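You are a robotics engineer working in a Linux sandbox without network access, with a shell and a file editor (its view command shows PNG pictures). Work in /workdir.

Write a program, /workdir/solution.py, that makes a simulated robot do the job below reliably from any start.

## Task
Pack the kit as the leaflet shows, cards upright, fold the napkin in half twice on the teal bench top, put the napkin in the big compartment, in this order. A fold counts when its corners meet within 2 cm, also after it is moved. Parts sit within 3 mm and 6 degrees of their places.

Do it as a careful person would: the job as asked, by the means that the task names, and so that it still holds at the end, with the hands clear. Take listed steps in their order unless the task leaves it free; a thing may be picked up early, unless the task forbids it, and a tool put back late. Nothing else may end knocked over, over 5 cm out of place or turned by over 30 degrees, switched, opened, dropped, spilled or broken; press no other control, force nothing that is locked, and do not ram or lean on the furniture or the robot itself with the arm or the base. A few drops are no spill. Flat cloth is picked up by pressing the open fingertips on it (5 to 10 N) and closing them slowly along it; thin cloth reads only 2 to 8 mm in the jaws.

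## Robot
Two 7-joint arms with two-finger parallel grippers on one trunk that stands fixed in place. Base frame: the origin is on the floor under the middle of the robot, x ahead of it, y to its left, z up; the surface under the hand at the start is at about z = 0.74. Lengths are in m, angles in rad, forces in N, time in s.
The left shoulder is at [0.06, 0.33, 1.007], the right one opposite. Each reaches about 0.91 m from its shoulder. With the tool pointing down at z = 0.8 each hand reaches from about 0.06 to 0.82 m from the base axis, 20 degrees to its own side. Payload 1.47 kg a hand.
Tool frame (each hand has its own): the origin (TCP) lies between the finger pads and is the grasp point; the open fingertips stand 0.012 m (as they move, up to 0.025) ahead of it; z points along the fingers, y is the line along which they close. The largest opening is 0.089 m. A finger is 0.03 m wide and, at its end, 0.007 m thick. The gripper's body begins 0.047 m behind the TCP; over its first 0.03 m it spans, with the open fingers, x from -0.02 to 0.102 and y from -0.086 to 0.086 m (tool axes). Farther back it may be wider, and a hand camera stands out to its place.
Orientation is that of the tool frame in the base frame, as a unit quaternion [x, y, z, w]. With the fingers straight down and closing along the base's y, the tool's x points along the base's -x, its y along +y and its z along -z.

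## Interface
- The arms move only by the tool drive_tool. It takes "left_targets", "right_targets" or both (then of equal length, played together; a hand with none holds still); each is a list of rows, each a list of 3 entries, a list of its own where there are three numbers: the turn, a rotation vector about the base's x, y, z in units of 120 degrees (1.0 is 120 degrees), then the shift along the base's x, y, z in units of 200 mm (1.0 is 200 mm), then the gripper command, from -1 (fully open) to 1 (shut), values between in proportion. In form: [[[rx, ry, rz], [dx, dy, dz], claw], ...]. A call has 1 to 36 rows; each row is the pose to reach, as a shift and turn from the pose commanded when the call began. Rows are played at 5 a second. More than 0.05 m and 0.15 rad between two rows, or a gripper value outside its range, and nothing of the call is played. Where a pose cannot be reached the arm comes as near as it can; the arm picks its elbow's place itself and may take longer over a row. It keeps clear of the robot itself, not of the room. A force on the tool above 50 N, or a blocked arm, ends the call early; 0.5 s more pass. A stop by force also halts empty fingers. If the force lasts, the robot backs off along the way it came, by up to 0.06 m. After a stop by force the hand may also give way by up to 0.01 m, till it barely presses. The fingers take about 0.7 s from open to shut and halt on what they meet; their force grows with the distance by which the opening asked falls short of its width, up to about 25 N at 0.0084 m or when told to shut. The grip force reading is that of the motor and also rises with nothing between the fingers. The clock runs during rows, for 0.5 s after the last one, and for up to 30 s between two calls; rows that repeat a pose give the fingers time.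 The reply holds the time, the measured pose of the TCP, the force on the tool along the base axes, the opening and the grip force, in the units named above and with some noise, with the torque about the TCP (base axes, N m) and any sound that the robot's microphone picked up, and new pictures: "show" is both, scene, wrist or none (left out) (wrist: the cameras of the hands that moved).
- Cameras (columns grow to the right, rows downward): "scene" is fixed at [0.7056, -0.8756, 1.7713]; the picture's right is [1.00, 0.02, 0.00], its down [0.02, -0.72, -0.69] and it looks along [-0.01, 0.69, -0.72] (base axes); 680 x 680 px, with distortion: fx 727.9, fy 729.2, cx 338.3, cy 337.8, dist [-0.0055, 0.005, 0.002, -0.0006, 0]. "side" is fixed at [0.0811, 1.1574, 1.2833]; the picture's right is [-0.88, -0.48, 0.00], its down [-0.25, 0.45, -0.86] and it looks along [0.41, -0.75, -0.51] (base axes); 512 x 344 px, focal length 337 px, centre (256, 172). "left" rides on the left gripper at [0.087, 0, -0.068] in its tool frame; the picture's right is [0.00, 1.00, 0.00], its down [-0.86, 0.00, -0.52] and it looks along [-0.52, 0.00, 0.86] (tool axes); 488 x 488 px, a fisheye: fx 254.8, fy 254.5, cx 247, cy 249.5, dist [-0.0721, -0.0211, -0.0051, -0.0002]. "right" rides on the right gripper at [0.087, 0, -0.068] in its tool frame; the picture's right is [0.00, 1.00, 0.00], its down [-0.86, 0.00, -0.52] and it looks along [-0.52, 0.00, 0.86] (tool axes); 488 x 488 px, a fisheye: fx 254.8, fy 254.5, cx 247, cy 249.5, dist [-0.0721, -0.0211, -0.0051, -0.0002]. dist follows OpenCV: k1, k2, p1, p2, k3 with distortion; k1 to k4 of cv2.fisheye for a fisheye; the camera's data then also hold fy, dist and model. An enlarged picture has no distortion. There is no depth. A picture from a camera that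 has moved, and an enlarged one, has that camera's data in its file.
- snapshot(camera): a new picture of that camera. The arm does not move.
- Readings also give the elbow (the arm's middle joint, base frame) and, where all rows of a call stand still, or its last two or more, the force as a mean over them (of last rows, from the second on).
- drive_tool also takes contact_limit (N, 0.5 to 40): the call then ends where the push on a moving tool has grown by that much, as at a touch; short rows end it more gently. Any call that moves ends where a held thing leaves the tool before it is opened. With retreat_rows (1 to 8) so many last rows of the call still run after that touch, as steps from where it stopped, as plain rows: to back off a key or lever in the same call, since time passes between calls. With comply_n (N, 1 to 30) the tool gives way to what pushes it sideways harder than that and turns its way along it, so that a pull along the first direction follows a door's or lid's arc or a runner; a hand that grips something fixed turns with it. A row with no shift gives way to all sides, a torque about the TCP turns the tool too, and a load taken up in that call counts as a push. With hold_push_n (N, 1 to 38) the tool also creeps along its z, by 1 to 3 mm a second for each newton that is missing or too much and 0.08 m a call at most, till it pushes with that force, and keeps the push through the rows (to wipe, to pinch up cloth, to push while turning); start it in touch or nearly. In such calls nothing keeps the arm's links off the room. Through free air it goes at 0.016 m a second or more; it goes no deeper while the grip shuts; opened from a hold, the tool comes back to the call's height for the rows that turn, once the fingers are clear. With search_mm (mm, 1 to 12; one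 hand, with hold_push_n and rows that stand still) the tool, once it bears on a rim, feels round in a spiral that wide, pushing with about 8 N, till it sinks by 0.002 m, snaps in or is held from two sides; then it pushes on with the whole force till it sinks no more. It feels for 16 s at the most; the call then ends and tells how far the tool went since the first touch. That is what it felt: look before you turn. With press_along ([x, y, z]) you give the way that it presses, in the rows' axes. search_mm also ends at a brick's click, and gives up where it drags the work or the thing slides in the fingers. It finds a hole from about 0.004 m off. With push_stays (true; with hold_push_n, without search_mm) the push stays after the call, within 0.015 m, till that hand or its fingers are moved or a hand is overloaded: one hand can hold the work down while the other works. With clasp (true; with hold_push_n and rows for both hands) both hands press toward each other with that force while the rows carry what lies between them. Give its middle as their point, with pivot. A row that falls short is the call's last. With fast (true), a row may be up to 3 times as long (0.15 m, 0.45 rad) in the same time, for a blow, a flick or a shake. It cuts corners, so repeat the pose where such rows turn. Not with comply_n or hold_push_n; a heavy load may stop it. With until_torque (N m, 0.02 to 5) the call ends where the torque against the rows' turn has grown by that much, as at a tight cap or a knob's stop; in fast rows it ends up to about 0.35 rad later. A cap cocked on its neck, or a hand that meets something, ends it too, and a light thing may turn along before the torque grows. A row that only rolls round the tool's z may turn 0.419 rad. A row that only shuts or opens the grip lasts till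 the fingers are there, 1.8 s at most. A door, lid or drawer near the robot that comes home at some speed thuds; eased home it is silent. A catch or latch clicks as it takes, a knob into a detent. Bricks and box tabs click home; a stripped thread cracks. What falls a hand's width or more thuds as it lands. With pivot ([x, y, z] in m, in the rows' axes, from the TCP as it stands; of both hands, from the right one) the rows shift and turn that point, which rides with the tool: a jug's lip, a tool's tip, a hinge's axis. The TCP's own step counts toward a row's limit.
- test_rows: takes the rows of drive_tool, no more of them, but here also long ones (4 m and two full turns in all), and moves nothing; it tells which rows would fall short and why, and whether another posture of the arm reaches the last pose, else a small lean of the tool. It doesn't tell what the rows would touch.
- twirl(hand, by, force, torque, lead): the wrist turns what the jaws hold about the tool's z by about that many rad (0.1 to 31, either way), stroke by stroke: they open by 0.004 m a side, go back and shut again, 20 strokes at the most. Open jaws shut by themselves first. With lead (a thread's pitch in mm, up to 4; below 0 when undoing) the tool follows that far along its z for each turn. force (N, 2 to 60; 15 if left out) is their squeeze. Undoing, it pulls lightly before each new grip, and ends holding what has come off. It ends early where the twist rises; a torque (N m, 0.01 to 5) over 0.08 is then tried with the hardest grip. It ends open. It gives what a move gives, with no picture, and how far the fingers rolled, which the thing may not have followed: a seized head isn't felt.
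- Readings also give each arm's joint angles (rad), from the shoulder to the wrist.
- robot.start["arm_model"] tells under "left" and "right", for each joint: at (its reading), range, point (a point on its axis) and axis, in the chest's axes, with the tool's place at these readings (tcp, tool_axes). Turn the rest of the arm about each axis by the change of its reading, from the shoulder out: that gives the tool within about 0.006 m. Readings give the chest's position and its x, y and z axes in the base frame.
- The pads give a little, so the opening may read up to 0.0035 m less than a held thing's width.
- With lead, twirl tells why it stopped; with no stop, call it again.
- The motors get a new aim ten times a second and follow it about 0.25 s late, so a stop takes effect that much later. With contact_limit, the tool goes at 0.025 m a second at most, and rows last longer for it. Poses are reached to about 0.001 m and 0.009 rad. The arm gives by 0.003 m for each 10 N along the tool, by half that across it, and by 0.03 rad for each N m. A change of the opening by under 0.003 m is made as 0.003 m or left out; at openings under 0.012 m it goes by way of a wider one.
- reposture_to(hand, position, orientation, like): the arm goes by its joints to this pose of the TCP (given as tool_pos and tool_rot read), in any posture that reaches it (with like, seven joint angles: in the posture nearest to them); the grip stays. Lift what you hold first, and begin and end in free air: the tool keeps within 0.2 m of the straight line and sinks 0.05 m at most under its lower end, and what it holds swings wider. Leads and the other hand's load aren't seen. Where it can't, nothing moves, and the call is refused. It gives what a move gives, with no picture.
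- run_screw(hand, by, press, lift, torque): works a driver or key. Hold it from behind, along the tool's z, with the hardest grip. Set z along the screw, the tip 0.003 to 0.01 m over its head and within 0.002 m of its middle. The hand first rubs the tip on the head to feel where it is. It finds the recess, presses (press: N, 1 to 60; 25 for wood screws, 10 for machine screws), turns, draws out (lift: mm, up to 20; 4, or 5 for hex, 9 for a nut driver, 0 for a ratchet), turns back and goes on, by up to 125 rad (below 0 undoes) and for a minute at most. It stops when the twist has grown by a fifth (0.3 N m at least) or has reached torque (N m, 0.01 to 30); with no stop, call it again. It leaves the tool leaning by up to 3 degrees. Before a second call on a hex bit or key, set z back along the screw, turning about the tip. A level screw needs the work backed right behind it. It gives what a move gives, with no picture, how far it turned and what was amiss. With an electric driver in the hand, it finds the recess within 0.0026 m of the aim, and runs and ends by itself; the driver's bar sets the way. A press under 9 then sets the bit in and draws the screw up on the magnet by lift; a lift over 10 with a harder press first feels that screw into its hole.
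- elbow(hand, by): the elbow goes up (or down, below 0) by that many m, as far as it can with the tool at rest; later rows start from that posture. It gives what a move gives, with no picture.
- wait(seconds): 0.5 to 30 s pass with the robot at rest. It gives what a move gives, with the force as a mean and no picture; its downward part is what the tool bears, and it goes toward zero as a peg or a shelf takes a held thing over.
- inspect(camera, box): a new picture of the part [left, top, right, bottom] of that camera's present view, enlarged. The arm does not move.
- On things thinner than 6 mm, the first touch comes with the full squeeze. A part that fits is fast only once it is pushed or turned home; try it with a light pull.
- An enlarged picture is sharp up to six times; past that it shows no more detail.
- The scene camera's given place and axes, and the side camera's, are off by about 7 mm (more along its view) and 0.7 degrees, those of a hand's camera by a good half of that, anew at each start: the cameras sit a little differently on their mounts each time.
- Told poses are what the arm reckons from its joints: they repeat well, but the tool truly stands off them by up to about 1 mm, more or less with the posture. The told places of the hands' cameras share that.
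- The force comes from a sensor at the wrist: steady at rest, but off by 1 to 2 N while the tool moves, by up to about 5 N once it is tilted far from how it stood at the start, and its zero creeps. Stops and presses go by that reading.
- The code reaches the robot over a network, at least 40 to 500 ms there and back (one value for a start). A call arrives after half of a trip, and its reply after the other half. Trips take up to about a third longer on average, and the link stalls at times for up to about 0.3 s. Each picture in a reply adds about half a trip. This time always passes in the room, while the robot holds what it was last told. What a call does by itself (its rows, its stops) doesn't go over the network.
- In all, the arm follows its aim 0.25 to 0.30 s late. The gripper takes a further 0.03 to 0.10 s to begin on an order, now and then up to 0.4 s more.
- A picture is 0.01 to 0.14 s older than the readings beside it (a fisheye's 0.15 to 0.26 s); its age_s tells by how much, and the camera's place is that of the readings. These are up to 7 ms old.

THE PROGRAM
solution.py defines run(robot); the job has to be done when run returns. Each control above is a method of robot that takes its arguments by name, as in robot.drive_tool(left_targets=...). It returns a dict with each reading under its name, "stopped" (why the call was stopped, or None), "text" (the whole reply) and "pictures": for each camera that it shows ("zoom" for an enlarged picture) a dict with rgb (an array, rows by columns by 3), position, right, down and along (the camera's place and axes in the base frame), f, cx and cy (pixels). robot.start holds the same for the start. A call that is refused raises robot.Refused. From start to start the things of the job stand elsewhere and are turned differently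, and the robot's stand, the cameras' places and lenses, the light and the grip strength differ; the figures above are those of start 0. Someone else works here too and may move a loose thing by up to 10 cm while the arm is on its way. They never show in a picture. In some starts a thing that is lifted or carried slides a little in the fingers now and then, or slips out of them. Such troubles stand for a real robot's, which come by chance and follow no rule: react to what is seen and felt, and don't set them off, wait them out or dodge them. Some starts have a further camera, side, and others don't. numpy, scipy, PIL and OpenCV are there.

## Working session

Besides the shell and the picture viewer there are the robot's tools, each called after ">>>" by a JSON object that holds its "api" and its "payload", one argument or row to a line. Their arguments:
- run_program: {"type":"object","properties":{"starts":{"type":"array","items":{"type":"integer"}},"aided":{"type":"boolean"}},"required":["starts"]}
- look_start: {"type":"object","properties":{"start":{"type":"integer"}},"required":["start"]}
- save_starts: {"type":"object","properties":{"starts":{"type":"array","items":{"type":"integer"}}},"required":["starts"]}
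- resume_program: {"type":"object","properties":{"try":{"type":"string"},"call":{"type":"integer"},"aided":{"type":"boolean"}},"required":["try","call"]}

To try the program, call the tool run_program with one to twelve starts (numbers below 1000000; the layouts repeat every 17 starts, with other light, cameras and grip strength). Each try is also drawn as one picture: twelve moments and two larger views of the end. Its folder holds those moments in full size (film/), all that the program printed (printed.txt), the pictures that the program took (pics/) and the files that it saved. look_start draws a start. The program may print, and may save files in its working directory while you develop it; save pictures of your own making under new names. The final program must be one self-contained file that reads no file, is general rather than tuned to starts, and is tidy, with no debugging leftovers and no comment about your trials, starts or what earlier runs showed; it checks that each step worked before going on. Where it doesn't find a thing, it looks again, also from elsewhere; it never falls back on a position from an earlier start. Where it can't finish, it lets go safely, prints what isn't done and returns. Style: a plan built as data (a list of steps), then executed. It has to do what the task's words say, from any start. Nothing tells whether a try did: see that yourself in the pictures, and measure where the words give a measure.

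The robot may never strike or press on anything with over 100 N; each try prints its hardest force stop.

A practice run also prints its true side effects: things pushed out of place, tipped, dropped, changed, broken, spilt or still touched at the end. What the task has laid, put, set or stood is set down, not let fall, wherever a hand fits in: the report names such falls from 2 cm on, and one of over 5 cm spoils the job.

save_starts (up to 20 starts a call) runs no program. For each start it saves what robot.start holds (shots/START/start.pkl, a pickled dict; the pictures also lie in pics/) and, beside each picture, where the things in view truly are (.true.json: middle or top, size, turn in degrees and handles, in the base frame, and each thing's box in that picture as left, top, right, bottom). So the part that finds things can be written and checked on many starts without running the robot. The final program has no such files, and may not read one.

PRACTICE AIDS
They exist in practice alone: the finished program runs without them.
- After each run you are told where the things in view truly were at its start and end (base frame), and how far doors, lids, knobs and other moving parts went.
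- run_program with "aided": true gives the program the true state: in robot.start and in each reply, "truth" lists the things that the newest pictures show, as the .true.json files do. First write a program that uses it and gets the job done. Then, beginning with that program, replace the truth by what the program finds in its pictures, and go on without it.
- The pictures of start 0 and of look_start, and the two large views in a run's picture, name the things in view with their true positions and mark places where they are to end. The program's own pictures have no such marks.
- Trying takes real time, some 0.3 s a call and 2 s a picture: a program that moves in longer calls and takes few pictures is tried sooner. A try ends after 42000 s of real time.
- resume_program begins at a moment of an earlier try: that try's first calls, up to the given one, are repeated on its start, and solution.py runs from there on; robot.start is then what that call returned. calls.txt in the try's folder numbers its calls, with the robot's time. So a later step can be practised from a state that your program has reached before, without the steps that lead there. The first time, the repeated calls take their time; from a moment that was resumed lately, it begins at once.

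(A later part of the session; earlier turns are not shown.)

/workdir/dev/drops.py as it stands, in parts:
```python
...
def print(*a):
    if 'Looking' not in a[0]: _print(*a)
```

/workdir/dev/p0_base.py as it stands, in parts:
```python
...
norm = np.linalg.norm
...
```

```bash
cd /workdir/dev && cat > tz5.py <<'E'
from tz4 import *
from scipy.ndimage import minimum_filter
def cands(d,h,w,b):
    p=d['pat']; sx=-np.sign(p[:,7:14].mean()-p.mean()); sy=-np.sign(p[7:14].mean()-p.mean()); W=lambda n:np.clip(3*np.cos(2*np.pi*(np.arange(-b,n)+1.3)/23.3),-1,1)
    T=(sx*W(w)[None]+sy*W(h)[:,None])/2; T=np.dstack([T,T*0+1]).astype(np.float32); out=[]
    for k,(pts,S) in enumerate(d['S']):
        n0,n1=S.shape[0]-h-b+1,S.shape[1]-w-b+1
        def ssd(r0,r1,c0,c1): return cv2.matchTemplate(S,T[r0:r1,c0:c1],cv2.TM_SQDIFF)[r0:r0+n0,c0:c0+n1]/((r1-r0)*(c1-c0))
        i=ssd(b,b+h,b,b+w); m=i<.45; m[70:]=m[:,70:]=False
        out.append(np.c_[pts[b:b+n0,b:b+n1][m]-d['t'][0],i[m],ssd(0,b,b,b+w)[m],ssd(b,b+h,0,b)[m],ssd(b,b+8,b,b+8)[m]])
    return np.vstack(out).astype(np.float32)
for h,w,b in ((23,17,5),(16,16,5),(16,12,4),(30,16,5)):
    C=[cands(d,h,w,b) for d in D]; R=[]
    for lam,cap,bo,sm in itertools.product((0,.3,.6),(.1,.25),(.1,.2,.35),(0,.5)):
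        if not lam and cap>.1: continue
        e=np.array([c[np.argmax(-c[:,2]-sm*c[:,5]+lam*np.minimum(c[:,3:5],cap).sum(1)+bo*(c[:,1]-c[:,0])/.023),:2] for c in C]); bad=norm(e,axis=1)>.006
        R.append((int(bad.sum()),(lam,cap,bo,sm),[int(bad[G==g].sum()) for g in sorted(set(G))],(np.median(e,0)*1000).round().tolist()))
    for r in sorted(R)[:3]: print(h,w,b,*r)
E
time python3 tz5.py
```

```text
23 17 5 17 (0.6, 0.25, 0.35, 0) [0, 10, 0, 0, 7] [-1.0, 0.0]
23 17 5 19 (0.3, 0.25, 0.35, 0) [0, 12, 0, 0, 7] [-1.0, 0.0]
23 17 5 20 (0.3, 0.1, 0.35, 0) [0, 13, 0, 0, 7] [-1.0, 0.0]
16 16 5 29 (0.3, 0.25, 0.35, 0.5) [0, 18, 3, 0, 8] [-0.0, 0.0]
16 16 5 29 (0.6, 0.25, 0.35, 0.5) [0, 18, 3, 0, 8] [-0.0, 0.0]
16 16 5 30 (0.3, 0.1, 0.35, 0) [1, 16, 4, 1, 8] [-1.0, 0.0]
16 12 4 36 (0.6, 0.25, 0.35, 0.5) [7, 11, 7, 4, 7] [-0.0, -0.0]
16 12 4 37 (0.6, 0.25, 0.35, 0) [8, 12, 8, 1, 8] [-0.0, 0.0]
16 12 4 39 (0.3, 0.25, 0.35, 0) [10, 12, 8, 1, 8] [-0.0, 0.0]
30 16 5 27 (0.3, 0.1, 0.35, 0) [0, 20, 0, 0, 7] [-1.0, 0.0]
30 16 5 27 (0.3, 0.25, 0.35, 0) [0, 20, 0, 0, 7] [-1.0, 0.0]
30 16 5 27 (0.6, 0.1, 0.35, 0) [0, 20, 0, 0, 7] [-1.0, 0.0]
real	1m19.209s
user	1m17.995s
sys	0m1.068s
```

```bash
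cd /workdir/dev && sed -i '/^for h,w,b in/,$d' tz5.py && cat > tz6.py <<'E'
from tz5 import *
I=lambda v:str((np.array(v)*1000).round().astype(int).tolist()).replace(' ','')
def rep(name,e):
    bad=norm(e,axis=1)>.006; print(name,[int(bad[G==g].sum()) for g in sorted(set(G))],I(e[G=='119'][3:]),I(e[bad&(G=='116')][:12]))
for h,w,b in ((23,17,5),(20,23,5)):
    C=[cands(d,h,w,b) for d in D]
    for lam,cap,bo in ((.6,.25,.35),(.6,.25,.5),(1,.25,.5)):
        rep((h,w,lam,bo),np.array([c[np.argmax(-c[:,2]+lam*np.minimum(c[:,3:5],cap).sum(1)+bo*(c[:,1]-c[:,0])/.023),:2] for c in C]))
def old(d,bonus):
    best=[]
    for (pts,tone),(_,S) in zip(d['tw'],d['S']):
        s=cv2.matchTemplate(tone[...,0],d['pat'],cv2.TM_CCOEFF_NORMED); n=len(s); pl=pts[:n,:n].reshape(-1,2)
        on=cv2.blur(S[...,1],(7,7),anchor=(0,0))[:n,:n]
        s=(s+np.minimum(on,.7)).ravel()+bonus*pl@[-1,1]/.023; best.append((s.max(),*pl[s.argmax()]))
    return np.array(max(best)[1:])
for bo in (.09,.14,.2,.3): rep(('old',bo),np.array([old(d,bo)-d['t'][0] for d in D]))
E
time python3 tz6.py
```

```text
(23, 17, 0.6, 0.35) [0, 10, 0, 0, 7] [[-1,0],[-25,-19],[-25,-21],[-24,-22],[-30,-23],[-24,-22],[-29,-26],[-22,-19]] [[-9,-16],[-7,-19],[-28,-39],[-18,-16],[-29,-27],[-27,-24],[-6,-16],[15,8],[-1,7],[4,22]]
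(23, 17, 0.6, 0.5) [0, 8, 0, 0, 7] [[-1,0],[-29,-21],[-25,-21],[-26,-21],[-30,-23],[-24,-22],[-28,-24],[-22,-19]] [[-26,-24],[-28,-38],[-18,-16],[-28,-26],[-27,-24],[15,8],[-2,7],[4,22]]
(23, 17, 1, 0.5) [0, 8, 0, 0, 7] [[-1,0],[-29,-21],[-29,-23],[-24,-22],[-30,-23],[-28,-23],[-29,-26],[-22,-19]] [[-27,-25],[-28,-38],[-18,-16],[-28,-26],[-27,-24],[15,8],[-2,7],[4,22]]
(20, 23, 0.6, 0.35) [0, 6, 0, 0, 7] [[0,1],[-29,-22],[-25,-21],[-24,-21],[-25,-22],[-24,-22],[-28,-26],[-18,-17]] [[-7,-19],[-27,-25],[-29,-40],[-30,-26],[-2,-9],[4,22]]
(20, 23, 0.6, 0.5) [0, 3, 0, 0, 6] [[0,1],[-29,-22],[-25,-21],[-26,-21],[-30,-23],[-24,-21],[-28,-26],[-2,3]] [[-25,-22],[-31,-26],[4,22]]
(20, 23, 1, 0.5) [0, 3, 0, 0, 6] [[0,1],[-29,-22],[-23,-20],[-24,-21],[-30,-23],[-22,-21],[-28,-26],[-2,3]] [[-25,-22],[-31,-25],[4,22]]
('old', 0.09) [0, 16, 0, 0, 5] [[3,0],[-3,1],[-26,-24],[-27,-24],[-28,-24],[-25,-24],[-25,-26],[0,3]] [[2,-18],[0,-17],[-9,-18],[-8,-22],[-22,-32],[1,-19],[13,-26],[-1,-14],[-5,-15],[2,-15],[-1,-15],[-5,-19]]
('old', 0.14) [0, 14, 0, 0, 5] [[3,0],[-3,1],[-26,-24],[-27,-24],[-28,-24],[-25,-24],[-25,-26],[0,3]] [[0,-17],[-9,-18],[-8,-22],[-22,-32],[1,-19],[-1,-14],[-5,-15],[2,-15],[-1,-15],[-5,-19],[1,-15],[2,-19]]
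('old', 0.2) [0, 11, 0, 0, 5] [[3,0],[-3,1],[-26,-24],[-27,-24],[-28,-24],[-25,-24],[-25,-26],[0,3]] [[-9,-18],[-22,-32],[1,-19],[-1,-14],[-6,-14],[2,-14],[-1,-15],[-5,-19],[5,5],[0,-8],[-2,8]]
('old', 0.3) [0, 11, 0, 0, 5] [[1,-1],[-5,1],[-26,-24],[-27,-24],[-28,-24],[-25,-24],[-25,-26],[0,3]] [[-9,-18],[1,-19],[-1,-14],[-6,-14],[2,-14],[-1,-15],[-5,-19],[6,6],[0,-8],[-2,8],[-18,73]]
real	0m46.718s
user	0m45.739s
sys	0m0.954s
```

```bash
cd /workdir; ls; ls dev | head -100; wc -l dev/p*.py; cat dev/p8_fold.py
```

```text
__pycache__
b.sh
bak
dev
f.sh
pics
r.sh
runs
shots
solution.py
start0
tools_montage.py
a85.py
a88.py
base.py
blk.py
cal.py
core.py
dbg.py
drop.py
drops.py
drops2.py
drops3.py
dsum.py
e1.py
e10.py
e2.py
e3.py
e4.py
e5.py
e6.py
e7.py
e8.py
e9.py
e_.py
e_calib.py
ed.py
ex1.py
ex2.py
ex3.py
ex4.py
fast.py
fitgeo.py
fix006.pkl
found101.pkl
full.py
judge.py
k1.py
k2.py
k3.py
leaf.py
lib.py
lint.py
mc_fall.py
mc_flat.py
mc_move.py
mc_shove.py
mc_tick.py
mkfan.py
mkresume.py
mkset.py
mkz.py
nap.py
nap_only.py
nf.py
nv.py
nx.py
nz.py
old_ex1.py
old_ex2.py
old_fold.py
old_fold2.py
old_fold3.py
old_fold4.py
old_fold5.py
old_fold6.py
old_fold7.py
old_fold8.py
old_fold9.py
old_stripe.py
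ops.py
p0_base.py
p1_hand.py
p2_edges.py
p3_kit.py
p4_parts.py
p5_plan.py
p6_pack.py
p7_napkin.py
p8_fold.py
p9_job.py
pa.py
pack_only.py
pb.py
pc.py
pd.py
pe.py
pf.py
pg.py
ph.py
pi.py
pj.py
pk.py
pk2.py
plan_t.py
rc.py
rc2.py
rc3.py
rc4.py
rect.py
rect101.py
reg.py
   232 dev/p0_base.py
   211 dev/p1_hand.py
   196 dev/p2_edges.py
   119 dev/p3_kit.py
   332 dev/p4_parts.py
   133 dev/p5_plan.py
   491 dev/p6_pack.py
   143 dev/p7_napkin.py
   350 dev/p8_fold.py
    48 dev/p9_job.py
    35 dev/pa.py
     2 dev/pack_only.py
    19 dev/pb.py
    38 dev/pc.py
    19 dev/pd.py
    17 dev/pe.py
    37 dev/pf.py
    39 dev/pg.py
    11 dev/ph.py
    10 dev/pi.py
    22 dev/pj.py
    33 dev/pk.py
    12 dev/pk2.py
    20 dev/plan_t.py
  2569 total


# ---------------------------------------------------------------- handling cloth

WIDE = 0.087                                 # the opening for gathering the most cloth
LEAD = np.array([-0.0039, -0.0026])          # each hand's offset from the strip's middle, as laying shifts the halves
# The fingertips' way down into the box, along which the hems trail: x, height, and lean in degrees.
LANDING = ((-0.09, 0.128, 0), (-0.09, 0.07, 25), (-0.009, 0.022, 15), (0.018, 0.008, 0))


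def stroke(hands, start, end, force, way=0 * UP):
    """Presses the fingertips on the cloth and slowly shuts or opens them; given a way, only that side's finger moves.

    The hands quiver a little, so that no row waits for the fingers and friction does not halt them.
    """
    narrow, wide = sorted((start, end))
    ramp = [*np.linspace(wide, max(wide - 0.016, narrow, 0.0135), 5),
            *np.arange(wide - 0.022, max(narrow, 0.0135), -0.006), narrow]
    widths = [start] * 6 + (ramp if start > end else ramp[::-1]) + [end] * (1 if narrow else 3)
    steps = [upright((width - start) / 2 * way + 0.6 * (fingertip(width) - fingertip(start)) * UP,
                     0.003 * (-1) ** k * (4 < k < len(ramp) + 5)) for k, width in enumerate(widths)]
    paths = {hand: [Pose(hand.pose.p + step.p, step.R @ hand.pose.R) for step in steps] for hand in hands}
    claws = {hand: [claw_for(width) for width in widths] for hand in hands}
    t0 = hands[0].rig.reading['clock']  # dev
    dev_stopped = hands[0].rig.play(paths, claws, hold_push_n=force, press_along=[0, 0, -1])
    say(" stroke", dev_stopped, [(h.width, float(h.read('finger_force')), float(h.read('contact_force')[2])) for h in hands], round(hands[0].rig.reading['clock'] - t0))


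def gather(hands, start, end, force, way=0 * UP):
    """Gathers a pleat in each hand, and eases the hands off the cloth."""
    stroke(hands, start, end, force, way)
    hands[0].rig.move({hand: [hand.pose + 0.007 * UP] for hand in hands}, hold=2)
    say('pinch', [(h.name, h.width, float(h.read('finger_force'))) for h in hands])


def open_toward(rig, way, opening):
    """Opens the hands so that only the finger on this side moves."""
    widths = {hand: np.linspace(max(hand.width, 0.0135), opening, int(opening / 0.008)) for hand in rig.hands}
    rig.play({hand: [hand.pose + (width - hand.width) / 2 * way for width in widths[hand]] for hand in widths},
             {hand: [claw_for(width) for width in widths[hand]] for hand in widths})


def pinch(hands, opening, force):
    """Takes a pleat of one layer in each hand, pressing harder till none comes up empty; gives the force it took."""
    rig, poses = hands[0].rig, {hand: [hand.pose] for hand in hands}
    for more in (0, 1, 2, 3.5):
        gather(hands, opening, 0, force + more)
        if all(hand.width > 0.001 for hand in hands):
            return force + more
        rig.grip(hands, opening)
        rig.move(poses)
    return None


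def pinch_middle(rig, along):
    """Gathers the strip's middle till its bend stands above the pads, which would else squeeze the inner layer out.

    Between the strokes the hands are centred between the corners by sight. Gives the length gathered from each half.
    """
    narrow, openings = 0.016, (WIDE, 0.05, 0.044)
    poses = {hand: hand.pose + -fingertip(WIDE) * UP for hand in rig.hands}
    for first, second in zip(openings, openings[1:]):
        gather(rig.hands, first, narrow, 11)
        rig.grip(rig.hands, second)
        for tries_left in (2, 1, 0):
            rig.move({hand: [hand.pose.at_height(pose.p[2] + 0.03), pose + 0.03 * UP, pose + fingertip(second) * UP]
                      for hand, pose in poses.items()}, hold=3)
            ends = open_corners(rig.left.look())
            shifts = LEAD + [(ends.mean(0) - tip_frame(hand).p) @ unit(ends[0] - ends[1]) for hand in rig.hands]
            say(' centre', shifts * 1000)
            if not tries_left or abs(shifts).max() < 0.001:
                break
            poses = {hand: poses[hand] + shift * along for hand, shift in zip(rig.hands, shifts.clip(-0.008, 0.008))}
    gather(rig.hands, openings[-1], 0, 11)
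    peek(rig, 'pinched', -np.cross(UP, pair_frame(rig).R[:, 0]))
    return sum(opening - narrow for opening in openings) / 2


def let_go(rig, way, opening, wipe):
    """Opens the fingers ahead, wipes the pleat over with the finger behind it, and lifts the hands."""
    steps = [(share * opening, 0.0) for share in (0.35, 0.7, 1, 1)] + [(opening, share) for share in (0.3, 0.6, 1)]
    paths = {hand: [hand.pose + (width / 2 * (way + abs(hand.pose.R[2, 1]) * UP) + share * (wipe * way + 0.008 * UP))
                    for width, share in steps] for hand in rig.hands}
    rig.play(paths, {hand: [claw_for(width) for width, _ in steps] for hand in rig.hands})
    rig.move({hand: [hand.arm.eased(hand.pose + 0.1 * UP)] for hand in rig.hands})


def tip_frame(hand):
    return upright(hand.pose([0, 0, fingertip(hand.width)]), hand.pose.yaw)


def pair_frame(rig):
    """A frame between the fingertips of both hands, with x from the right to the left one."""
    right, left = tip_frame(rig.right).p, tip_frame(rig.left).p
    return upright((right + left) / 2, bearing(left - right))


def pull_taut(rig):
    """Draws the hands apart till the cloth between them pulls."""
    way = pair_frame(rig).R[:, 0]
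    rig.move({hand: [hand.arm.eased(hand.pose + 0.023 * UP)] for hand in rig.hands}, pace=0.02, hold=1)
    for step in [0.012] + [0.002] * 9:
        rig.move({hand: [hand.arm.eased(hand.pose + step * hand.side * way)] for hand in rig.hands}, hold=2)
        pull = -(rig.left.read('contact_force') - rig.right.read('contact_force')) @ way / 2
        if pull > 1.5:
            break
    say('taut', round(norm(rig.left.pose.p - rig.right.pose.p), 4), round(pull, 2))


def carry_cloth(rig, grips, start, frames, pace):
    stopped = rig.carry(grips, between(start, frames, pace))
    if stopped or any(hand.width < 0.001 for hand in grips):
        raise Trouble(f'the napkin cannot be carried: {stopped or "it slipped"}')


def hang_and_lay(rig, drop, end, way, rolls, run_up):
    """Lifts the cloth till it hangs by so much from both hands, and draws it out flat along the way to the end.

    Over the run-up the hands sink but slowly, so that the hems trail. They lean along the way by the rolls:
    by the first while the cloth hangs, by the second at the end.
    """
    def rolled(frame, angle):
        return Pose(frame.p, turn(angle * np.cross(UP, way)) @ frame.R)

    frame = pair_frame(rig)
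    grips = {hand: frame.inv() @ hand.pose for hand in rig.hands}
    low = rolled(end, rolls[0]) + ((drop - 0.01) * (UP - way) - 0.015 * way)
    top = low + (0.045 * UP - run_up * way)
    end = rolled(end, rolls[1]) + 0.007 * np.sin(rolls[1]) * UP
    carry_cloth(rig, grips, frame, [frame.at_height(top.p[2])] + [top] * 6, 0.03)
    peek(rig, 'hang', way)
    carry_cloth(rig, grips, top, [low, end + (0.016 * UP - 0.02 * way), end], 0.02)
    peek(rig, 'laid', way)


# ---------------------------------------------------------------- folding

class Folder:
    """Keeps track of the napkin, folds it beside the box and draws it into the big compartment."""

    def __init__(self, rig, packer):
        self.rig, self.packer = rig, packer
        self.cloth, self.size = None, None
        self.pattern = None                        # the check at the corner that will end on top
        self.hand, self.level = rig.left, 0.0      # the hand that looks at it, and the height of what it lies on

    @property
    def wall(self):
        """The y of the box's left side at its widest."""
        return self.packer.box([[-0.18, 0.118, 0], [0.18, 0.118, 0]])[:, 1].max()

    def see(self, near, height):
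        """Looks down on the napkin, first over the given point and then round it."""
        hand = self.hand
        self.rig.other(hand).park()
        hand.grip(OPEN)
        spots = [near + np.array(shift) for shift in ([0, 0, 0], [0, 0.15, 0], [-0.15, -0.15, 0], [0.1, 0, 0])]
        for _ in range(7):
            spot = np.clip(spots.pop(0), [0.36, -0.3, BENCH], [0.7, 0.65, BENCH])
            hand.go(hand.arm.eased(overhead(spot, 0, height)), hold=3)
            view = hand.look()
            self.cloth = find_cloth(view, self.level + 0.002)
            if self.cloth:
                pixels = view.project(self.cloth.outline)
                hidden = sample(cv2.dilate(gripper_mask(view), np.ones((9, 9))), pixels)
                if view.inside(pixels, 12).all() and not hidden.any():
                    peek(self, 'seen', view)
                    return
                spots.insert(0, self.cloth.frame.p)
                height = min(0.48, height + 0.03)
            if not spots:
                break
        raise Trouble('the napkin is not to be seen whole')

    def touch_down(self, spots, opening, layers):
        """Brings each hand's open fingertips just over its spot (point, yaw, tilt), unless the napkin has moved."""
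        over = (self.level + 0.003 + 0.0015 * layers) * UP
        poses = {hand: tips_at(point + over, yaw, tilt, opening) for hand, (point, yaw, tilt) in spots.items()}
        middle = np.mean([pose.p for pose in poses.values()], 0)
        for hand, pose in poses.items():
            hand.grip(opening)
            apart = (pose.p - middle) * max(0, 0.14 / (norm(pose.p - middle) + 1e-9) - 1)
            hand.go(hand.arm.eased(pose + (0.07 * UP + apart)), hold=2)
        if self.cloth.lies_in(self.hand.look()):
            self.rig.move({hand: [pose + 0.02 * UP, pose] for hand, pose in poses.items()}, pace=0.025)
        say(' arrived', [round(hand.pose.gap(pose)[0] * 1000, 1) for hand, pose in poses.items()])
        if any(hand.pose.gap(pose)[0] > 0.008 for hand, pose in poses.items()):
            self.see(self.cloth.frame.p, 0.4)
            raise Moved('the hands cannot be set on the napkin')

    def slide(self, point, yaw, layers, start, goal):
        """Presses the left hand's open fingertips on a point of the cloth, and slides it from one frame to another."""
        hand = self.rig.left
        self.touch_down({hand: (point, yaw, 0.0)}, 0.08, layers)
        path = between(hand.pose, [goal @ start.inv() @ hand.pose], 0.02, 0.25)
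        hand.play([hand.pose] * 6 + path, hold_push_n=3, press_along=[0, 0, -1])
        hand.move(hand.pose + 0.04 * UP)

    def confirm(self, angle, shares):
        """Makes sure that the napkin's sides along and across the heading are these shares of its full size."""
        excess = self.cloth.sides(angle) - self.size * np.array(shares)[:, None]
        say('excess', excess.ravel() * 1000)
        if abs(excess).max() > 0.04:
            raise Trouble('the napkin does not lie neatly folded')

    def find(self):
        self.see(self.packer.box([0, 0.36, 0]), 0.4)
        self.size = 1.03 * self.cloth.sides(0).mean()
        self.pattern = self.cloth.patch(np.pi / 2, self.cloth.view)[1][..., 0]

    def side_spots(self):
        right, left = self.cloth.line(np.pi / 2, 0.5, 0.02)
        yaw = bearing(left - right)
        return {self.rig.left: (left, yaw, 0.0), self.rig.right: (right, yaw, rad(4))}

    def spots_across(self, right, left):
        """Spots for two hands close together, which stand back to back."""
        yaw = bearing(left - right)
        return {self.rig.left: (left, yaw, 0.0), self.rig.right: (right, yaw + np.pi, -rad(2))}

    def draw_near(self):
        """Slides the napkin toward the robot by its near edge, till the right hand reaches the middle of its side."""
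        for _ in range(3):
            point, far = self.cloth.line(0, 0.5, 0.03)
            start, goal = upright(point, bearing(far - point)), upright([0.31, self.wall + 0.18, BENCH])
            if self.rig.right.arm.spare(tips_at(*self.side_spots()[self.rig.right], 0)) > 0.012:
                return
            self.slide(point, start.yaw, 1, start, goal)
            self.see(goal([0.13, 0, 0]), 0.4)
        raise Trouble('the napkin cannot be drawn within reach')

    def fold_first(self):
        """Lifts the napkin by the middles of two sides, and lays it down as a strip."""
        self.draw_near()
        rig, half = self.rig, self.cloth.sides(np.pi / 2)[1].mean() / 2
        self.touch_down(self.side_spots(), 0.036, 1)
        if not pinch(rig.hands, 0.036, 7.5):
            raise Trouble('the napkin cannot be pinched')
        pull_taut(rig)
        corner = self.packer.box([-0.18, 0.118, 0])
        ahead = min(0.43, corner[0] + 0.01) if corner[1] > 0.11 else 0.43      # the right hand stays clear of the box
        strip = upright([ahead, min(self.wall + 0.25, 0.335), BENCH + 0.005], rad(30))
        way = -strip.R[:, 1]
        hang_and_lay(rig, half - 0.014, strip + half / 2 * way, way, (rad(22), rad(10)), 0.05)
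        let_go(rig, way, 0.04, 0.025)
        self.see(strip.p, 0.34)
        self.confirm(rad(30), (1, 0.5))

    def fold_second(self):
        """Lifts the strip by its middle, and lays it down as a square."""
        rig, half, along = self.rig, self.cloth.sides(rad(120))[1].mean() / 2, self.cloth.facing(rad(30)).R[:, 0]
        right, left = self.cloth.line(rad(120), 0.5, 0.018)
        self.touch_down(self.spots_across(right + LEAD[1] * along, left + LEAD[0] * along), WIDE, 2)
        gathered = pinch_middle(rig, along)
        crease = upright([0.485 - self.wall / 4, self.wall + 0.115, BENCH + 0.006], np.pi / 2)
        way = -crease.R[:, 1]
        hang_and_lay(rig, half - gathered + 0.008, crease, way, (rad(35), rad(30)), crease.p[0] - 0.315)
        let_go(rig, way, 0.085, 0.04)
        self.see(crease.p, 0.28)

    def loose_corners(self):
        dev_fan = Fan(self.cloth, self.hand.look(self.cloth.outline, pad=12), self.pattern)  # dev
        say('fan', str((np.array([dev_fan.hind, dev_fan.left] - dev_fan.top) * 1000)[:, :2].round().astype(int).tolist()).replace(' ', ''), 'LU'[int(dev_fan.upper_behind)] + str(round(dev_fan.spread * 1000)))
        return dev_fan  # dev
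        return Fan(self.cloth, self.hand.look(self.cloth.outline, pad=12), self.pattern)

    def tighten(self, allowed):
        """Draws the top layer's corner out toward the others by a small pleat, while it falls short of them."""
        hand = self.rig.left
        for limit in (allowed, max(allowed, 0.016), 0.018):
            fan = self.loose_corners()
            short, aside = fan.top[0] - fan.hind[0], fan.left[1] - fan.top[1]
            if short < 0.008 or norm(fan.top - fan.hind) < limit:
                break
            say('op pinch')
            self.touch_down({hand: (fan.frame(fan.top + [0.04, -0.02, 0]), fan.frame.yaw + np.pi / 2, 0.0)}, 0.026, 3)
            force = pinch([hand], 0.026, 4.5)
            if force:
                way = fan.frame.R @ [-1, np.clip(aside / short - 0.6, -0.5, 0.1), 0]
                pulled = hand.pose + min(short - 0.004, 0.012) * way
                hand.move(hand.pose + 0.004 * UP, pulled + 0.004 * UP, pulled + -0.004 * UP, pace=0.005)
                stroke([hand], 0, 0.026, force)
            hand.move(hand.pose + 0.04 * UP)
            self.see(fan.frame.p, 0.28)

    def even_halves(self, allowed):
        """Works the upper half's corner toward the lower one's, by gathering and spreading a ripple on the move."""
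        hand = self.rig.left
        for limit in np.linspace(allowed, 0.019, 6):
            fan = self.loose_corners()
            far = max(fan.top, fan.left, key=lambda corner: norm(corner - fan.hind))
            if fan.spread < limit or (fan.upper_behind and norm(far - fan.top) < 0.004):
                break
            say('op push' if fan.upper_behind else 'op pull')
            way = 0.54 * fan.frame.R @ unit(far - fan.hind) * (1 if fan.upper_behind else -1)
            self.touch_down({hand: (fan.frame(fan.top + [0.041, -0.015, 0]), fan.frame.yaw + np.pi / 2, 0.0)}, 0.04, 2)
            stroke([hand], 0.04, 0.016, 6, -way)
            stroke([hand], 0.016, 0.04, 6, way)
            hand.move(hand.pose + 0.04 * UP)
            self.see(fan.frame.p, 0.28)

    def stow(self):
        """Lifts the napkin by a tall pleat, stands that in the box, and spreads it."""
        self.confirm(0, (0.5, 0.5))
        rig, box = self.rig, self.packer.box
        shares = 1 - (0.04 + WIDE / 2) / self.cloth.sides(np.pi / 2)[1, ::-1, None]
        self.touch_down(self.spots_across(*self.cloth.line(np.pi / 2, shares, 0.02)), WIDE, 4)
        way = -pair_frame(rig).R[:, 1]
        poses = {hand: hand.pose + ((0.078 - WIDE) / 2 * way + (fingertip(0.078) - fingertip(WIDE)) * UP)
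                 for hand in rig.hands}
        gather(rig.hands, WIDE, 0.018, 12, way)
        peek(rig, 'gathered', way)
        rig.move({hand: [hand.pose + 0.015 * UP] for hand in poses})
        open_toward(rig, way, 0.078)
        rig.move({hand: [pose + 0.015 * UP, pose] for hand, pose in poses.items()})
        gather(rig.hands, 0.078, 0, 7, way)
        peek(rig, 'pinched', way)
        frame = pair_frame(rig)
        landing = [box @ Pose([x, 0, FLOOR + z], turn([0, rad(lean), 0]) @ turn([0, 0, np.pi / 2]))
                   for x, z, lean in LANDING]
        grips = {hand: frame.inv() @ hand.pose for hand in rig.hands}
        carry_cloth(rig, grips, frame, [frame.at_height(landing[0].p[2]), *landing], 0.018)
        peek(rig, 'leg', box.R[:, 0])
        open_toward(rig, -box.R[:, 0], 0.018)
        stroke(rig.hands, 0.018, 0.085, 3, -box.R[:, 0])
        peek(rig, 'spread', box.R[:, 0])
        self.level = FLOOR

    def smooth(self):
        """Draws the napkin out flat in the box by its hems."""
        rig, box, back = self.rig, self.packer.box, -self.packer.box.R[:, 0]
        poses = {hand: hand.pose + (0.05 * back + (0.006 + fingertip(0) - fingertip(0.085)) * UP) for hand in rig.hands}
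        rig.move({hand: [hand.pose + 0.045 * UP, pose + 0.03 * UP] for hand, pose in poses.items()}, pace=0.02)
        rig.grip(rig.hands, 0.0135)
        rig.move({hand: [pose] for hand, pose in poses.items()}, pace=0.02)
        paths = {hand: [pose] * 6 + between(pose, [pose + 0.038 * back], 0.008) for hand, pose in poses.items()}
        rig.play(paths, {}, hold_push_n=3, press_along=[0, 0, -1])
        peek(rig, 'drawn', box.R[:, 0])
        rig.move({hand: [hand.arm.eased(hand.pose + 0.1 * UP)] for hand in rig.hands})
        self.see(box(BAY), 0.28)

    def confirm_stowed(self):
        box = self.packer.box
        peek(self, 'stowed', self.hand.look())
        say('sides', self.cloth.sides(box.yaw).ravel() * 1000)
        reach = abs(box.inv()(self.cloth.outline) - BAY)[:, :2].max()
        if reach > 0.115 or self.cloth.sides(box.yaw).min() < 0.3 * self.size:
            raise Trouble('the napkin does not lie flat in the big compartment')
        if self.loose_corners().spread > 0.02:
            raise Trouble('the corners of the napkin do not meet')
```

```bash
cd /workdir; cat dev/p7_napkin.py; cat dev/p9_job.py
```

```text
# ---------------------------------------------------------------- the napkin

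CHECK = 0.023                                # from one red stripe to the next


def farthest(points, way, count=2):
    """The mean of the few points that lie farthest along the way."""
    return points[np.argsort(points @ way)[-count:]].mean(0)


def largest_outline(mask):
    """The columns and rows round the mask's largest blob."""
    outlines = cv2.findContours(np.ascontiguousarray(mask), cv2.RETR_EXTERNAL, cv2.CHAIN_APPROX_NONE)[0]
    return max(outlines, key=cv2.contourArea, default=np.zeros((1, 1, 2), np.int32))[:, 0]


class Cloth:
    """The napkin's outline, the height that it lies at over the bench, and the picture that shows it."""

    def __init__(self, outline, height, view):
        self.outline, self.height, self.view = outline, height, view
        middle, _, angle = cv2.minAreaRect((outline[:, :2] / MM).astype(np.float32))
        self.frame = upright([middle[0] * MM, middle[1] * MM, BENCH], rad(angle))

    def facing(self, angle):
        """Its frame, with x along the side nearest to this heading."""
        return upright(self.frame.p, angle + wrap(self.frame.yaw - angle, np.pi / 2))

    def corners(self, angle):
        """Its corners in that frame's order: back right, front right, front left, back left."""
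        axes = self.facing(angle).R
        return np.array([farthest(self.outline, axes @ [x, y, 0]) for x, y in ((-1, -1), (1, -1), (1, 1), (-1, 1))])

    def sides(self, angle):
        """The lengths of its two sides along the heading, and of the two across it."""
        points = self.corners(angle)
        return norm(points - np.roll(points, -1, 0), axis=1)[[0, 2, 1, 3]].reshape(2, 2)

    def line(self, angle, share, inset):
        """Two points inset from its edges on a line along the heading, at this share of its width from the right."""
        points = self.corners(angle)
        back, front = points[:2] + share * (points[:1:-1] - points[:2])
        frame = upright((back + front) / 2, bearing(front - back))
        x, y, _ = frame.inv()(self.outline).T
        near = (abs(y) < 0.015) & (abs(x) > 0.35 * norm(front - back))
        ends = [np.median(x[near & (x * side > 0)]) if (near & (x * side > 0)).any()
                else side * norm(front - back) / 2 for side in (-1, 1)]
        return frame([[ends[0] + inset, 0, 0], [ends[1] - inset, 0, 0]])

    def patch(self, angle, view, twist=0.0, margin=0):
        """Points a millimetre apart at its back left corner, and their tones in the picture."""
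        x, y = np.meshgrid(np.arange(1 - margin, 26 + 2 * margin) * MM, np.arange(1 - margin, 38 + 2 * margin) * -MM)
        frame = upright(self.corners(angle)[3] + self.height * UP, self.facing(angle).yaw + twist)
        points = frame(np.dstack([x, y, 0 * x]))
        return points, sample(tones(view), view.project(points))

    def lies_in(self, view):
        """Tells if the picture has no bench top inside this outline and no red check just outside it."""
        chart = Chart([view], self.frame.p - 0.26, self.frame.p + 0.26)
        (tone, seen), = chart.seen(self.height)
        cells = ((self.outline - chart.grid[0, 0])[:, 1::-1] / chart.cell).round().astype(np.int32)
        inside = cv2.fillPoly(np.zeros(seen.shape, np.uint8), [cells], 1)
        seen = seen & (norm(chart.grid - view.eye.p, axis=-1) < 0.35)
        bare = seen & (cv2.erode(inside, np.ones((5, 5))) > 0) & (abs(tone[..., :2]).max(-1) < 0.08)
        outside = cv2.dilate(inside, np.ones((7, 7))) < cv2.dilate(inside, np.ones((15, 15)))
        red = seen & outside & (tone[..., 0] > 0.7)
        say(' lies', int(bare.sum()), int(red.sum()))
        return bare.sum() + 4 * red.sum() < 60


class Fan:
    """The loose corners of the folded napkin, in its frame: the top layer's, the hindmost and the leftmost.

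    The pattern is the check's redness at the top layer's corner, as it was seen on the open napkin.
    """

    def __init__(self, cloth, view, pattern):
        self.frame = cloth.facing(0)
        matches = [self.match(*cloth.patch(0, view, twist, 26), pattern) for twist in rad(np.arange(-15, 16, 5))]
        self.top = np.array(max(matches)[1:])
        points, tone = cloth.patch(0, view, margin=36)
        redness, inner = tone[..., 0], tone[-40:, -40:, 0]
        mask = ((tone[..., 1] > -0.13) & (redness > 0.6 * np.percentile(inner, 10))).astype(np.uint8)
        columns, rows = largest_outline(cv2.morphologyEx(mask[:75, :75], cv2.MORPH_OPEN, np.ones((3, 3)))).T
        outline = self.frame.inv()(points[rows, columns]) * [1, 1, 0]
        self.hind, self.left = farthest(outline, [-1, 0.28, 0]), farthest(outline, [-0.35, 1, 0])
        self.spread = norm([self.hind - self.top, self.left - self.top, self.left - self.hind], axis=1).max()
        # The upper half's hem is unlike the pattern's first whole stripe, the lower half's hem is like it.
        hem = (norm(outline - self.hind, axis=1) <= CHECK) & (outline[:, 1] <= self.hind[1])
        contrast = redness[rows[hem], columns[hem] + 2].mean() - inner.mean()
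        self.upper_behind = contrast * (pattern[:, 7:14].mean() - pattern.mean()) < 0
        self.contrast = contrast  # dev

    def match(self, points, tone, pattern):
        """The score and place of the best match with the pattern, where the outermost of like places wins."""
        scores = cv2.matchTemplate(tone[..., 0], pattern, cv2.TM_CCOEFF_NORMED)
        places = self.frame.inv()(points[:len(scores), :len(scores)]).reshape(-1, 3) * [1, 1, 0]
        scores = scores.ravel() + 0.09 * places @ [-1, 1, 0] / CHECK
        return (scores.max(), *places[scores.argmax()])


def find_cloth(view, height=0.002):
    """The outline of the red and white check in one picture, or None."""
    def disc(cells):
        return cv2.getStructuringElement(cv2.MORPH_ELLIPSE, (cells, cells))

    chart = Chart([view], view.eye.p - 0.5, view.eye.p + 0.5, 0.0015)
    (tone, seen), = chart.seen(height)
    plain = seen & (tone[..., 1] > -0.13)
    red = cv2.morphologyEx((plain & (tone[..., 0] > 0.6)).astype(np.uint8), cv2.MORPH_OPEN, disc(3))
    check = cv2.morphologyEx(cv2.morphologyEx(red, cv2.MORPH_CLOSE, disc(25)), cv2.MORPH_OPEN, disc(25))
    if not check.any():
        return None
    white = np.percentile(tone[..., 0][check > 0], 10)
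    near = cv2.dilate(check, disc(45)) & cv2.dilate(red, disc(33))
    cloth = near & (plain & (tone[..., 0] > 0.6 * white)).astype(np.uint8)
    cloth = cv2.morphologyEx(cv2.morphologyEx(cloth, cv2.MORPH_CLOSE, disc(3)), cv2.MORPH_OPEN, np.ones((3, 3)))
    cells = largest_outline(cloth)
    if cv2.contourArea(cells) * chart.cell ** 2 < 0.008:
        return None
    return Cloth(chart.grid[cells[:, 1], cells[:, 0]], height + 0.001, view)


def open_corners(view):
    """The strip's two corners beyond the fingers that stand on its middle, the right one first."""
    def cleaned(mask, cells):
        return cv2.morphologyEx(mask.astype(np.uint8), cv2.MORPH_OPEN, np.ones((cells, cells)))

    x, y = np.meshgrid(np.arange(-0.02, 0.065, 0.0005), np.arange(-0.155, 0.155, 0.0005))
    frame = upright(view.tcp.p, view.tcp.yaw).at_height(BENCH + 0.002)
    points = frame(np.dstack([x, y, 0 * x]))
    tone = sample(tones(view), view.project(points))
    redness, ends = tone[..., 0] * (tone[..., 1] > -0.15), []
    near = cv2.dilate(cleaned(redness > 0.6, 7), np.ones((53, 53))) > 0
    for side in (-1, 1):
        half = side * y > 0.05
        cloth = cleaned(half & near & (redness > 0.225 + np.median(redness[half & ~near]) / 2), 5) > 0
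        if not cloth.any():
            raise Trouble('the corners of the napkin are not to be seen')
        ends.append(farthest(points[cloth], frame.R @ [1, side, 0], 6))
    return np.array(ends)


# ---------------------------------------------------------------- the job

def make_plan(rig, packer, folder):
    """The steps of the job: (what it is, action, its arguments)."""
    return [
        ('raise the arms', rig.wake, ()),
        *[(f'calibrate the {name} camera', packer.calibrate, (name,)) for name in HANDS],
        ('find the parts', packer.survey, ()),
        *[(f'pack the {name}', packer.pack, (name,)) for name in packer.parts],
        ('find the napkin', folder.find, ()),
        ('fold the napkin once', folder.fold_first, ()),
        ('fold the napkin again', folder.fold_second, ()),
        ('tighten its top layer', folder.tighten, (0.012,)),
        ('even its halves', folder.even_halves, (0.014,)),
        ('find the box again', packer.seek_box, (rig.left,)),
        ('put the napkin in the big compartment', folder.stow, ()),
        ('smooth it there', folder.smooth, ()),
        ('even its halves there', folder.even_halves, (0.015,)),
        ('tighten its top layer there', folder.tighten, (0.016,)),
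        ('see that it lies folded in the compartment', folder.confirm_stowed, ()),
        ('take the hands away', rig.withdraw, ()),
    ]


def carry_out(action, arguments):
    """Does one step, and begins it anew if what it needs has been moved."""
    for _ in range(3):
        try:
            return action(*arguments)
        except Moved:
            continue
    return action(*arguments)


def run(robot):
    rig = Rig(robot)
    packer = Packer(rig)
    plan = make_plan(rig, packer, Folder(rig, packer))
    for number, (_, action, arguments) in enumerate(plan):
        try:
            carry_out(action, arguments)
        except (Trouble, robot.Refused) as trouble:
            print(f'Stopped: {trouble}. Not done: ' + '; '.join(name for name, _, _ in plan[number:-1]) + '.')
            rig.withdraw()
            return
    print('The kit is packed, and the napkin lies folded in the big compartment.')
```

```bash
cd /workdir/dev; cat tz.py; echo ------; cat mkz.py; echo ------; cat ex4.py; echo -----; cat sq.py; echo ----; cat nap_only.py; cat fast.py
```

```text
from tfan import *
from PIL import Image
Z=pickle.load(open('/tmp/z.pkl','rb')); E=[]; ims=[]; cache={}; CT=[]
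for first,wide,e in Z[::int(sys.argv[1])]:
    c=e['corners'][[1,2,3,0]]; level = FLOOR * (c[:, 2].min() > BENCH + 0.004)
    if e['run'] not in cache: v=mk(first); cache[e['run']]=find_cloth(v).patch(np.pi/2, v)[1][...,0]
    pat=cache[e['run']]; w=mk(wide); z=mk(e); z.wide=w
    cl=find_cloth(w, level+0.002); f=cl.facing(0); t=f.inv()(c)[:,:2]; F=Fan(cl,z,pat)
    top=F.top[:2]; out=np.array([F.hind,F.left])[:,:2]
    near=norm(out[:,None]-t,axis=-1).argmin(1); oe=out-t[near]
    a,b=F.spread, norm(c-c[:,None],axis=-1).max(); lead=t[2:,0].min()-t[:2,0].min(); CT.append((lead*1000,F.contrast))
    E.append([level>0,*(top-t[0])*1000,*oe.mean(0)*1000,(a-b)*1000])
    if (abs(a-b)>0.005 and max(a,b)>.016) or abs(top-t[0]).max()>.005 or abs(oe).max()>.006 or (a>.014 and F.upper_behind!=(near[0]<2)):
        print(len(ims), e['run'],e['n'],int(level>0),'true',I(t-t[0])[7:],'top',I(top-t[0]),'out',I(out-t[0]),I([a,b]),round(float(F.contrast),2))
        m=t.mean(0); x,y=np.meshgrid(m[0]+np.arange(-30,50,1/3)*MM, m[1]-np.arange(-30,50,1/3)*MM)
        im=sample(z.rgb, z.project(f(np.dstack([x,y,0*x+cl.height])))).astype(np.uint8).copy(); P=lambda q:(int((q[0]-m[0]+.03)*3000), int((m[1]-q[1]+.03)*3000))
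        for k in range(4): p=P(t[k]); cv2.circle(im,p,2,(255,255,0),-1); cv2.putText(im,str(k+1),(p[0]-12,p[1]-3),0,.45,(255,255,0),1)
        for q in out: cv2.circle(im,P(q),3,(0,255,0),1)
        cv2.circle(im,P(top),5,(0,0,255),1); ims.append(im)
E=np.array(E); np.set_printoptions(precision=1, suppress=True); CT=np.array(CT)
for l in (0,1): print(l,(E[:,0]==l).sum(), np.median(E[E[:,0]==l],0)[1:], E[E[:,0]==l].std(0)[1:])
for lo,hi in ((-99,-4),(-4,-2),(-2,0),(0,2),(2,4),(4,99)):
    m=(CT[:,0]>lo)&(CT[:,0]<=hi)
    if m.any(): print(lo,hi,m.sum(),np.percentile(CT[m,1],[0,50,100]).round(2).tolist())
if ims:
    ims=ims[:15]; ims+=[ims[0]*0]*(-len(ims)%5)
    Image.fromarray(np.vstack([np.hstack(ims[i:i+5]) for i in range(0,len(ims),5)])).save('/tmp/m1.png')
------
# collects (first view, wide view, zoom, true corners) -> /tmp/z.pkl
import sys, glob, pickle, numpy as np
out = []
for d in sorted(sum([glob.glob(f'/workdir/runs/{r}_start*') for r in sys.argv[1:]], [])):
    L = sum([pickle.load(open(f, 'rb')) for f in sorted(glob.glob(d + '/log*.pkl'))], []); first = wide = None
    for k, e in enumerate(L):
        if e['tag'] not in ('see', 'z', 'loose_corners') or not e.get('truth'): continue
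        T = {t['name']: t for t in (e['truth']['things'] if isinstance(e['truth'], dict) else e['truth'])}
        if 'napkin' not in T: continue
        c = np.array(T['napkin']['own_corners']); D = np.linalg.norm(c - c[:, None], axis=-1)
        e = dict(e, truth=None, corners=c, run=d.split('/')[-1], n=k)
        if np.sort(D.ravel())[4] > 0.2 and first is None: first = e
        if e['tag'] == 'see': wide = e
        elif D.max() < 0.07: out.append((first, wide, e))
pickle.dump(out, open('/tmp/z.pkl', 'wb')); print(len(out))
------

_find = Folder.find
def find(self):
    self.rig.rng = rng = np.random.default_rng(int(self.rig.robot.start['left_tool_pos'][0] * 1e4)); bias = rng.choice([-0.004, 0.003]); LEAD[0] += bias; say('BIAS', bias * 1000); _find(self)
Folder.find = find
_pm = pinch_middle
def pinch_middle(rig, along):
    out = _pm(rig, along); kind = rig.rng.integers(2); H = rig.hands
    for left in (3, 2, 1, 0):
        low = {h: h.pose for h in H}
        rig.move({h: [h.pose + 0.015 * UP] for h in H}, hold=3); ends = open_corners(rig.left.look())
        s = np.array([(ends.mean(0) - tip_frame(hand).p) @ unit(ends[0] - ends[1]) for hand in H]) - 0.0028
        say('BIAS', 'AB'[kind], (s * 1000).round(1), round(norm(ends[0] - ends[1]) * 500))
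        if left == 3: span = norm(ends[0] - ends[1]) / 2
        if not left or norm([2.1 * s[0], 1.55 * (s[0] - s[1])]) < 0.006 or norm(ends[0] - ends[1]) < 0.124: break
        s = s.clip(-0.007, 0.007); w = (0.02, 0.03)[kind]
        rig.move({h: [low[h] + -0.005 * kind * UP] for h in H})
        if kind: stroke(H, 0, w, 8)
        else: rig.grip(H, w)
        rig.move({h: [low[h] + 0.003 * UP, low[h] + (0.003 * UP + d * along), low[h] + (d * along - 0.002 * UP)] for h, d in zip(H, s)}, pace=0.01)
        gather(H, w, 0, 11)
    return out + span - norm(ends[0] - ends[1]) / 2
-----
import sys, glob, re
for d in sorted(glob.glob(f'runs/{sys.argv[1]}_start*'), key=lambda s: int(s.split('start')[1])):
    L = [l[4:].strip() for l in open(d + '/said.txt')]
    o = []
    for l in L:
        if l.startswith('BIAS'): o.append(l[5:].replace('  ', ' '))
        if l.startswith('fan') and not o[-1].endswith(';'): o.append(l.split()[-1] + ';')
        if l.startswith('op'): o.append(l[3:])
        if l.startswith('seen SQ'): o.append(''.join(l.split()[3:7:2] + l.split()[7:8]))
        if l.startswith('== put'): o.append('PUT')
        if l.startswith('TROUBLE'): o.append(l)
    print(d.split('start')[1], ' '.join(o))
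----
SKIP = ('pack', 'find the parts')
SHOTS = ('gathered', 'pinched', 'leg', 'spread', 'drawn')
SHOTS = ()
```

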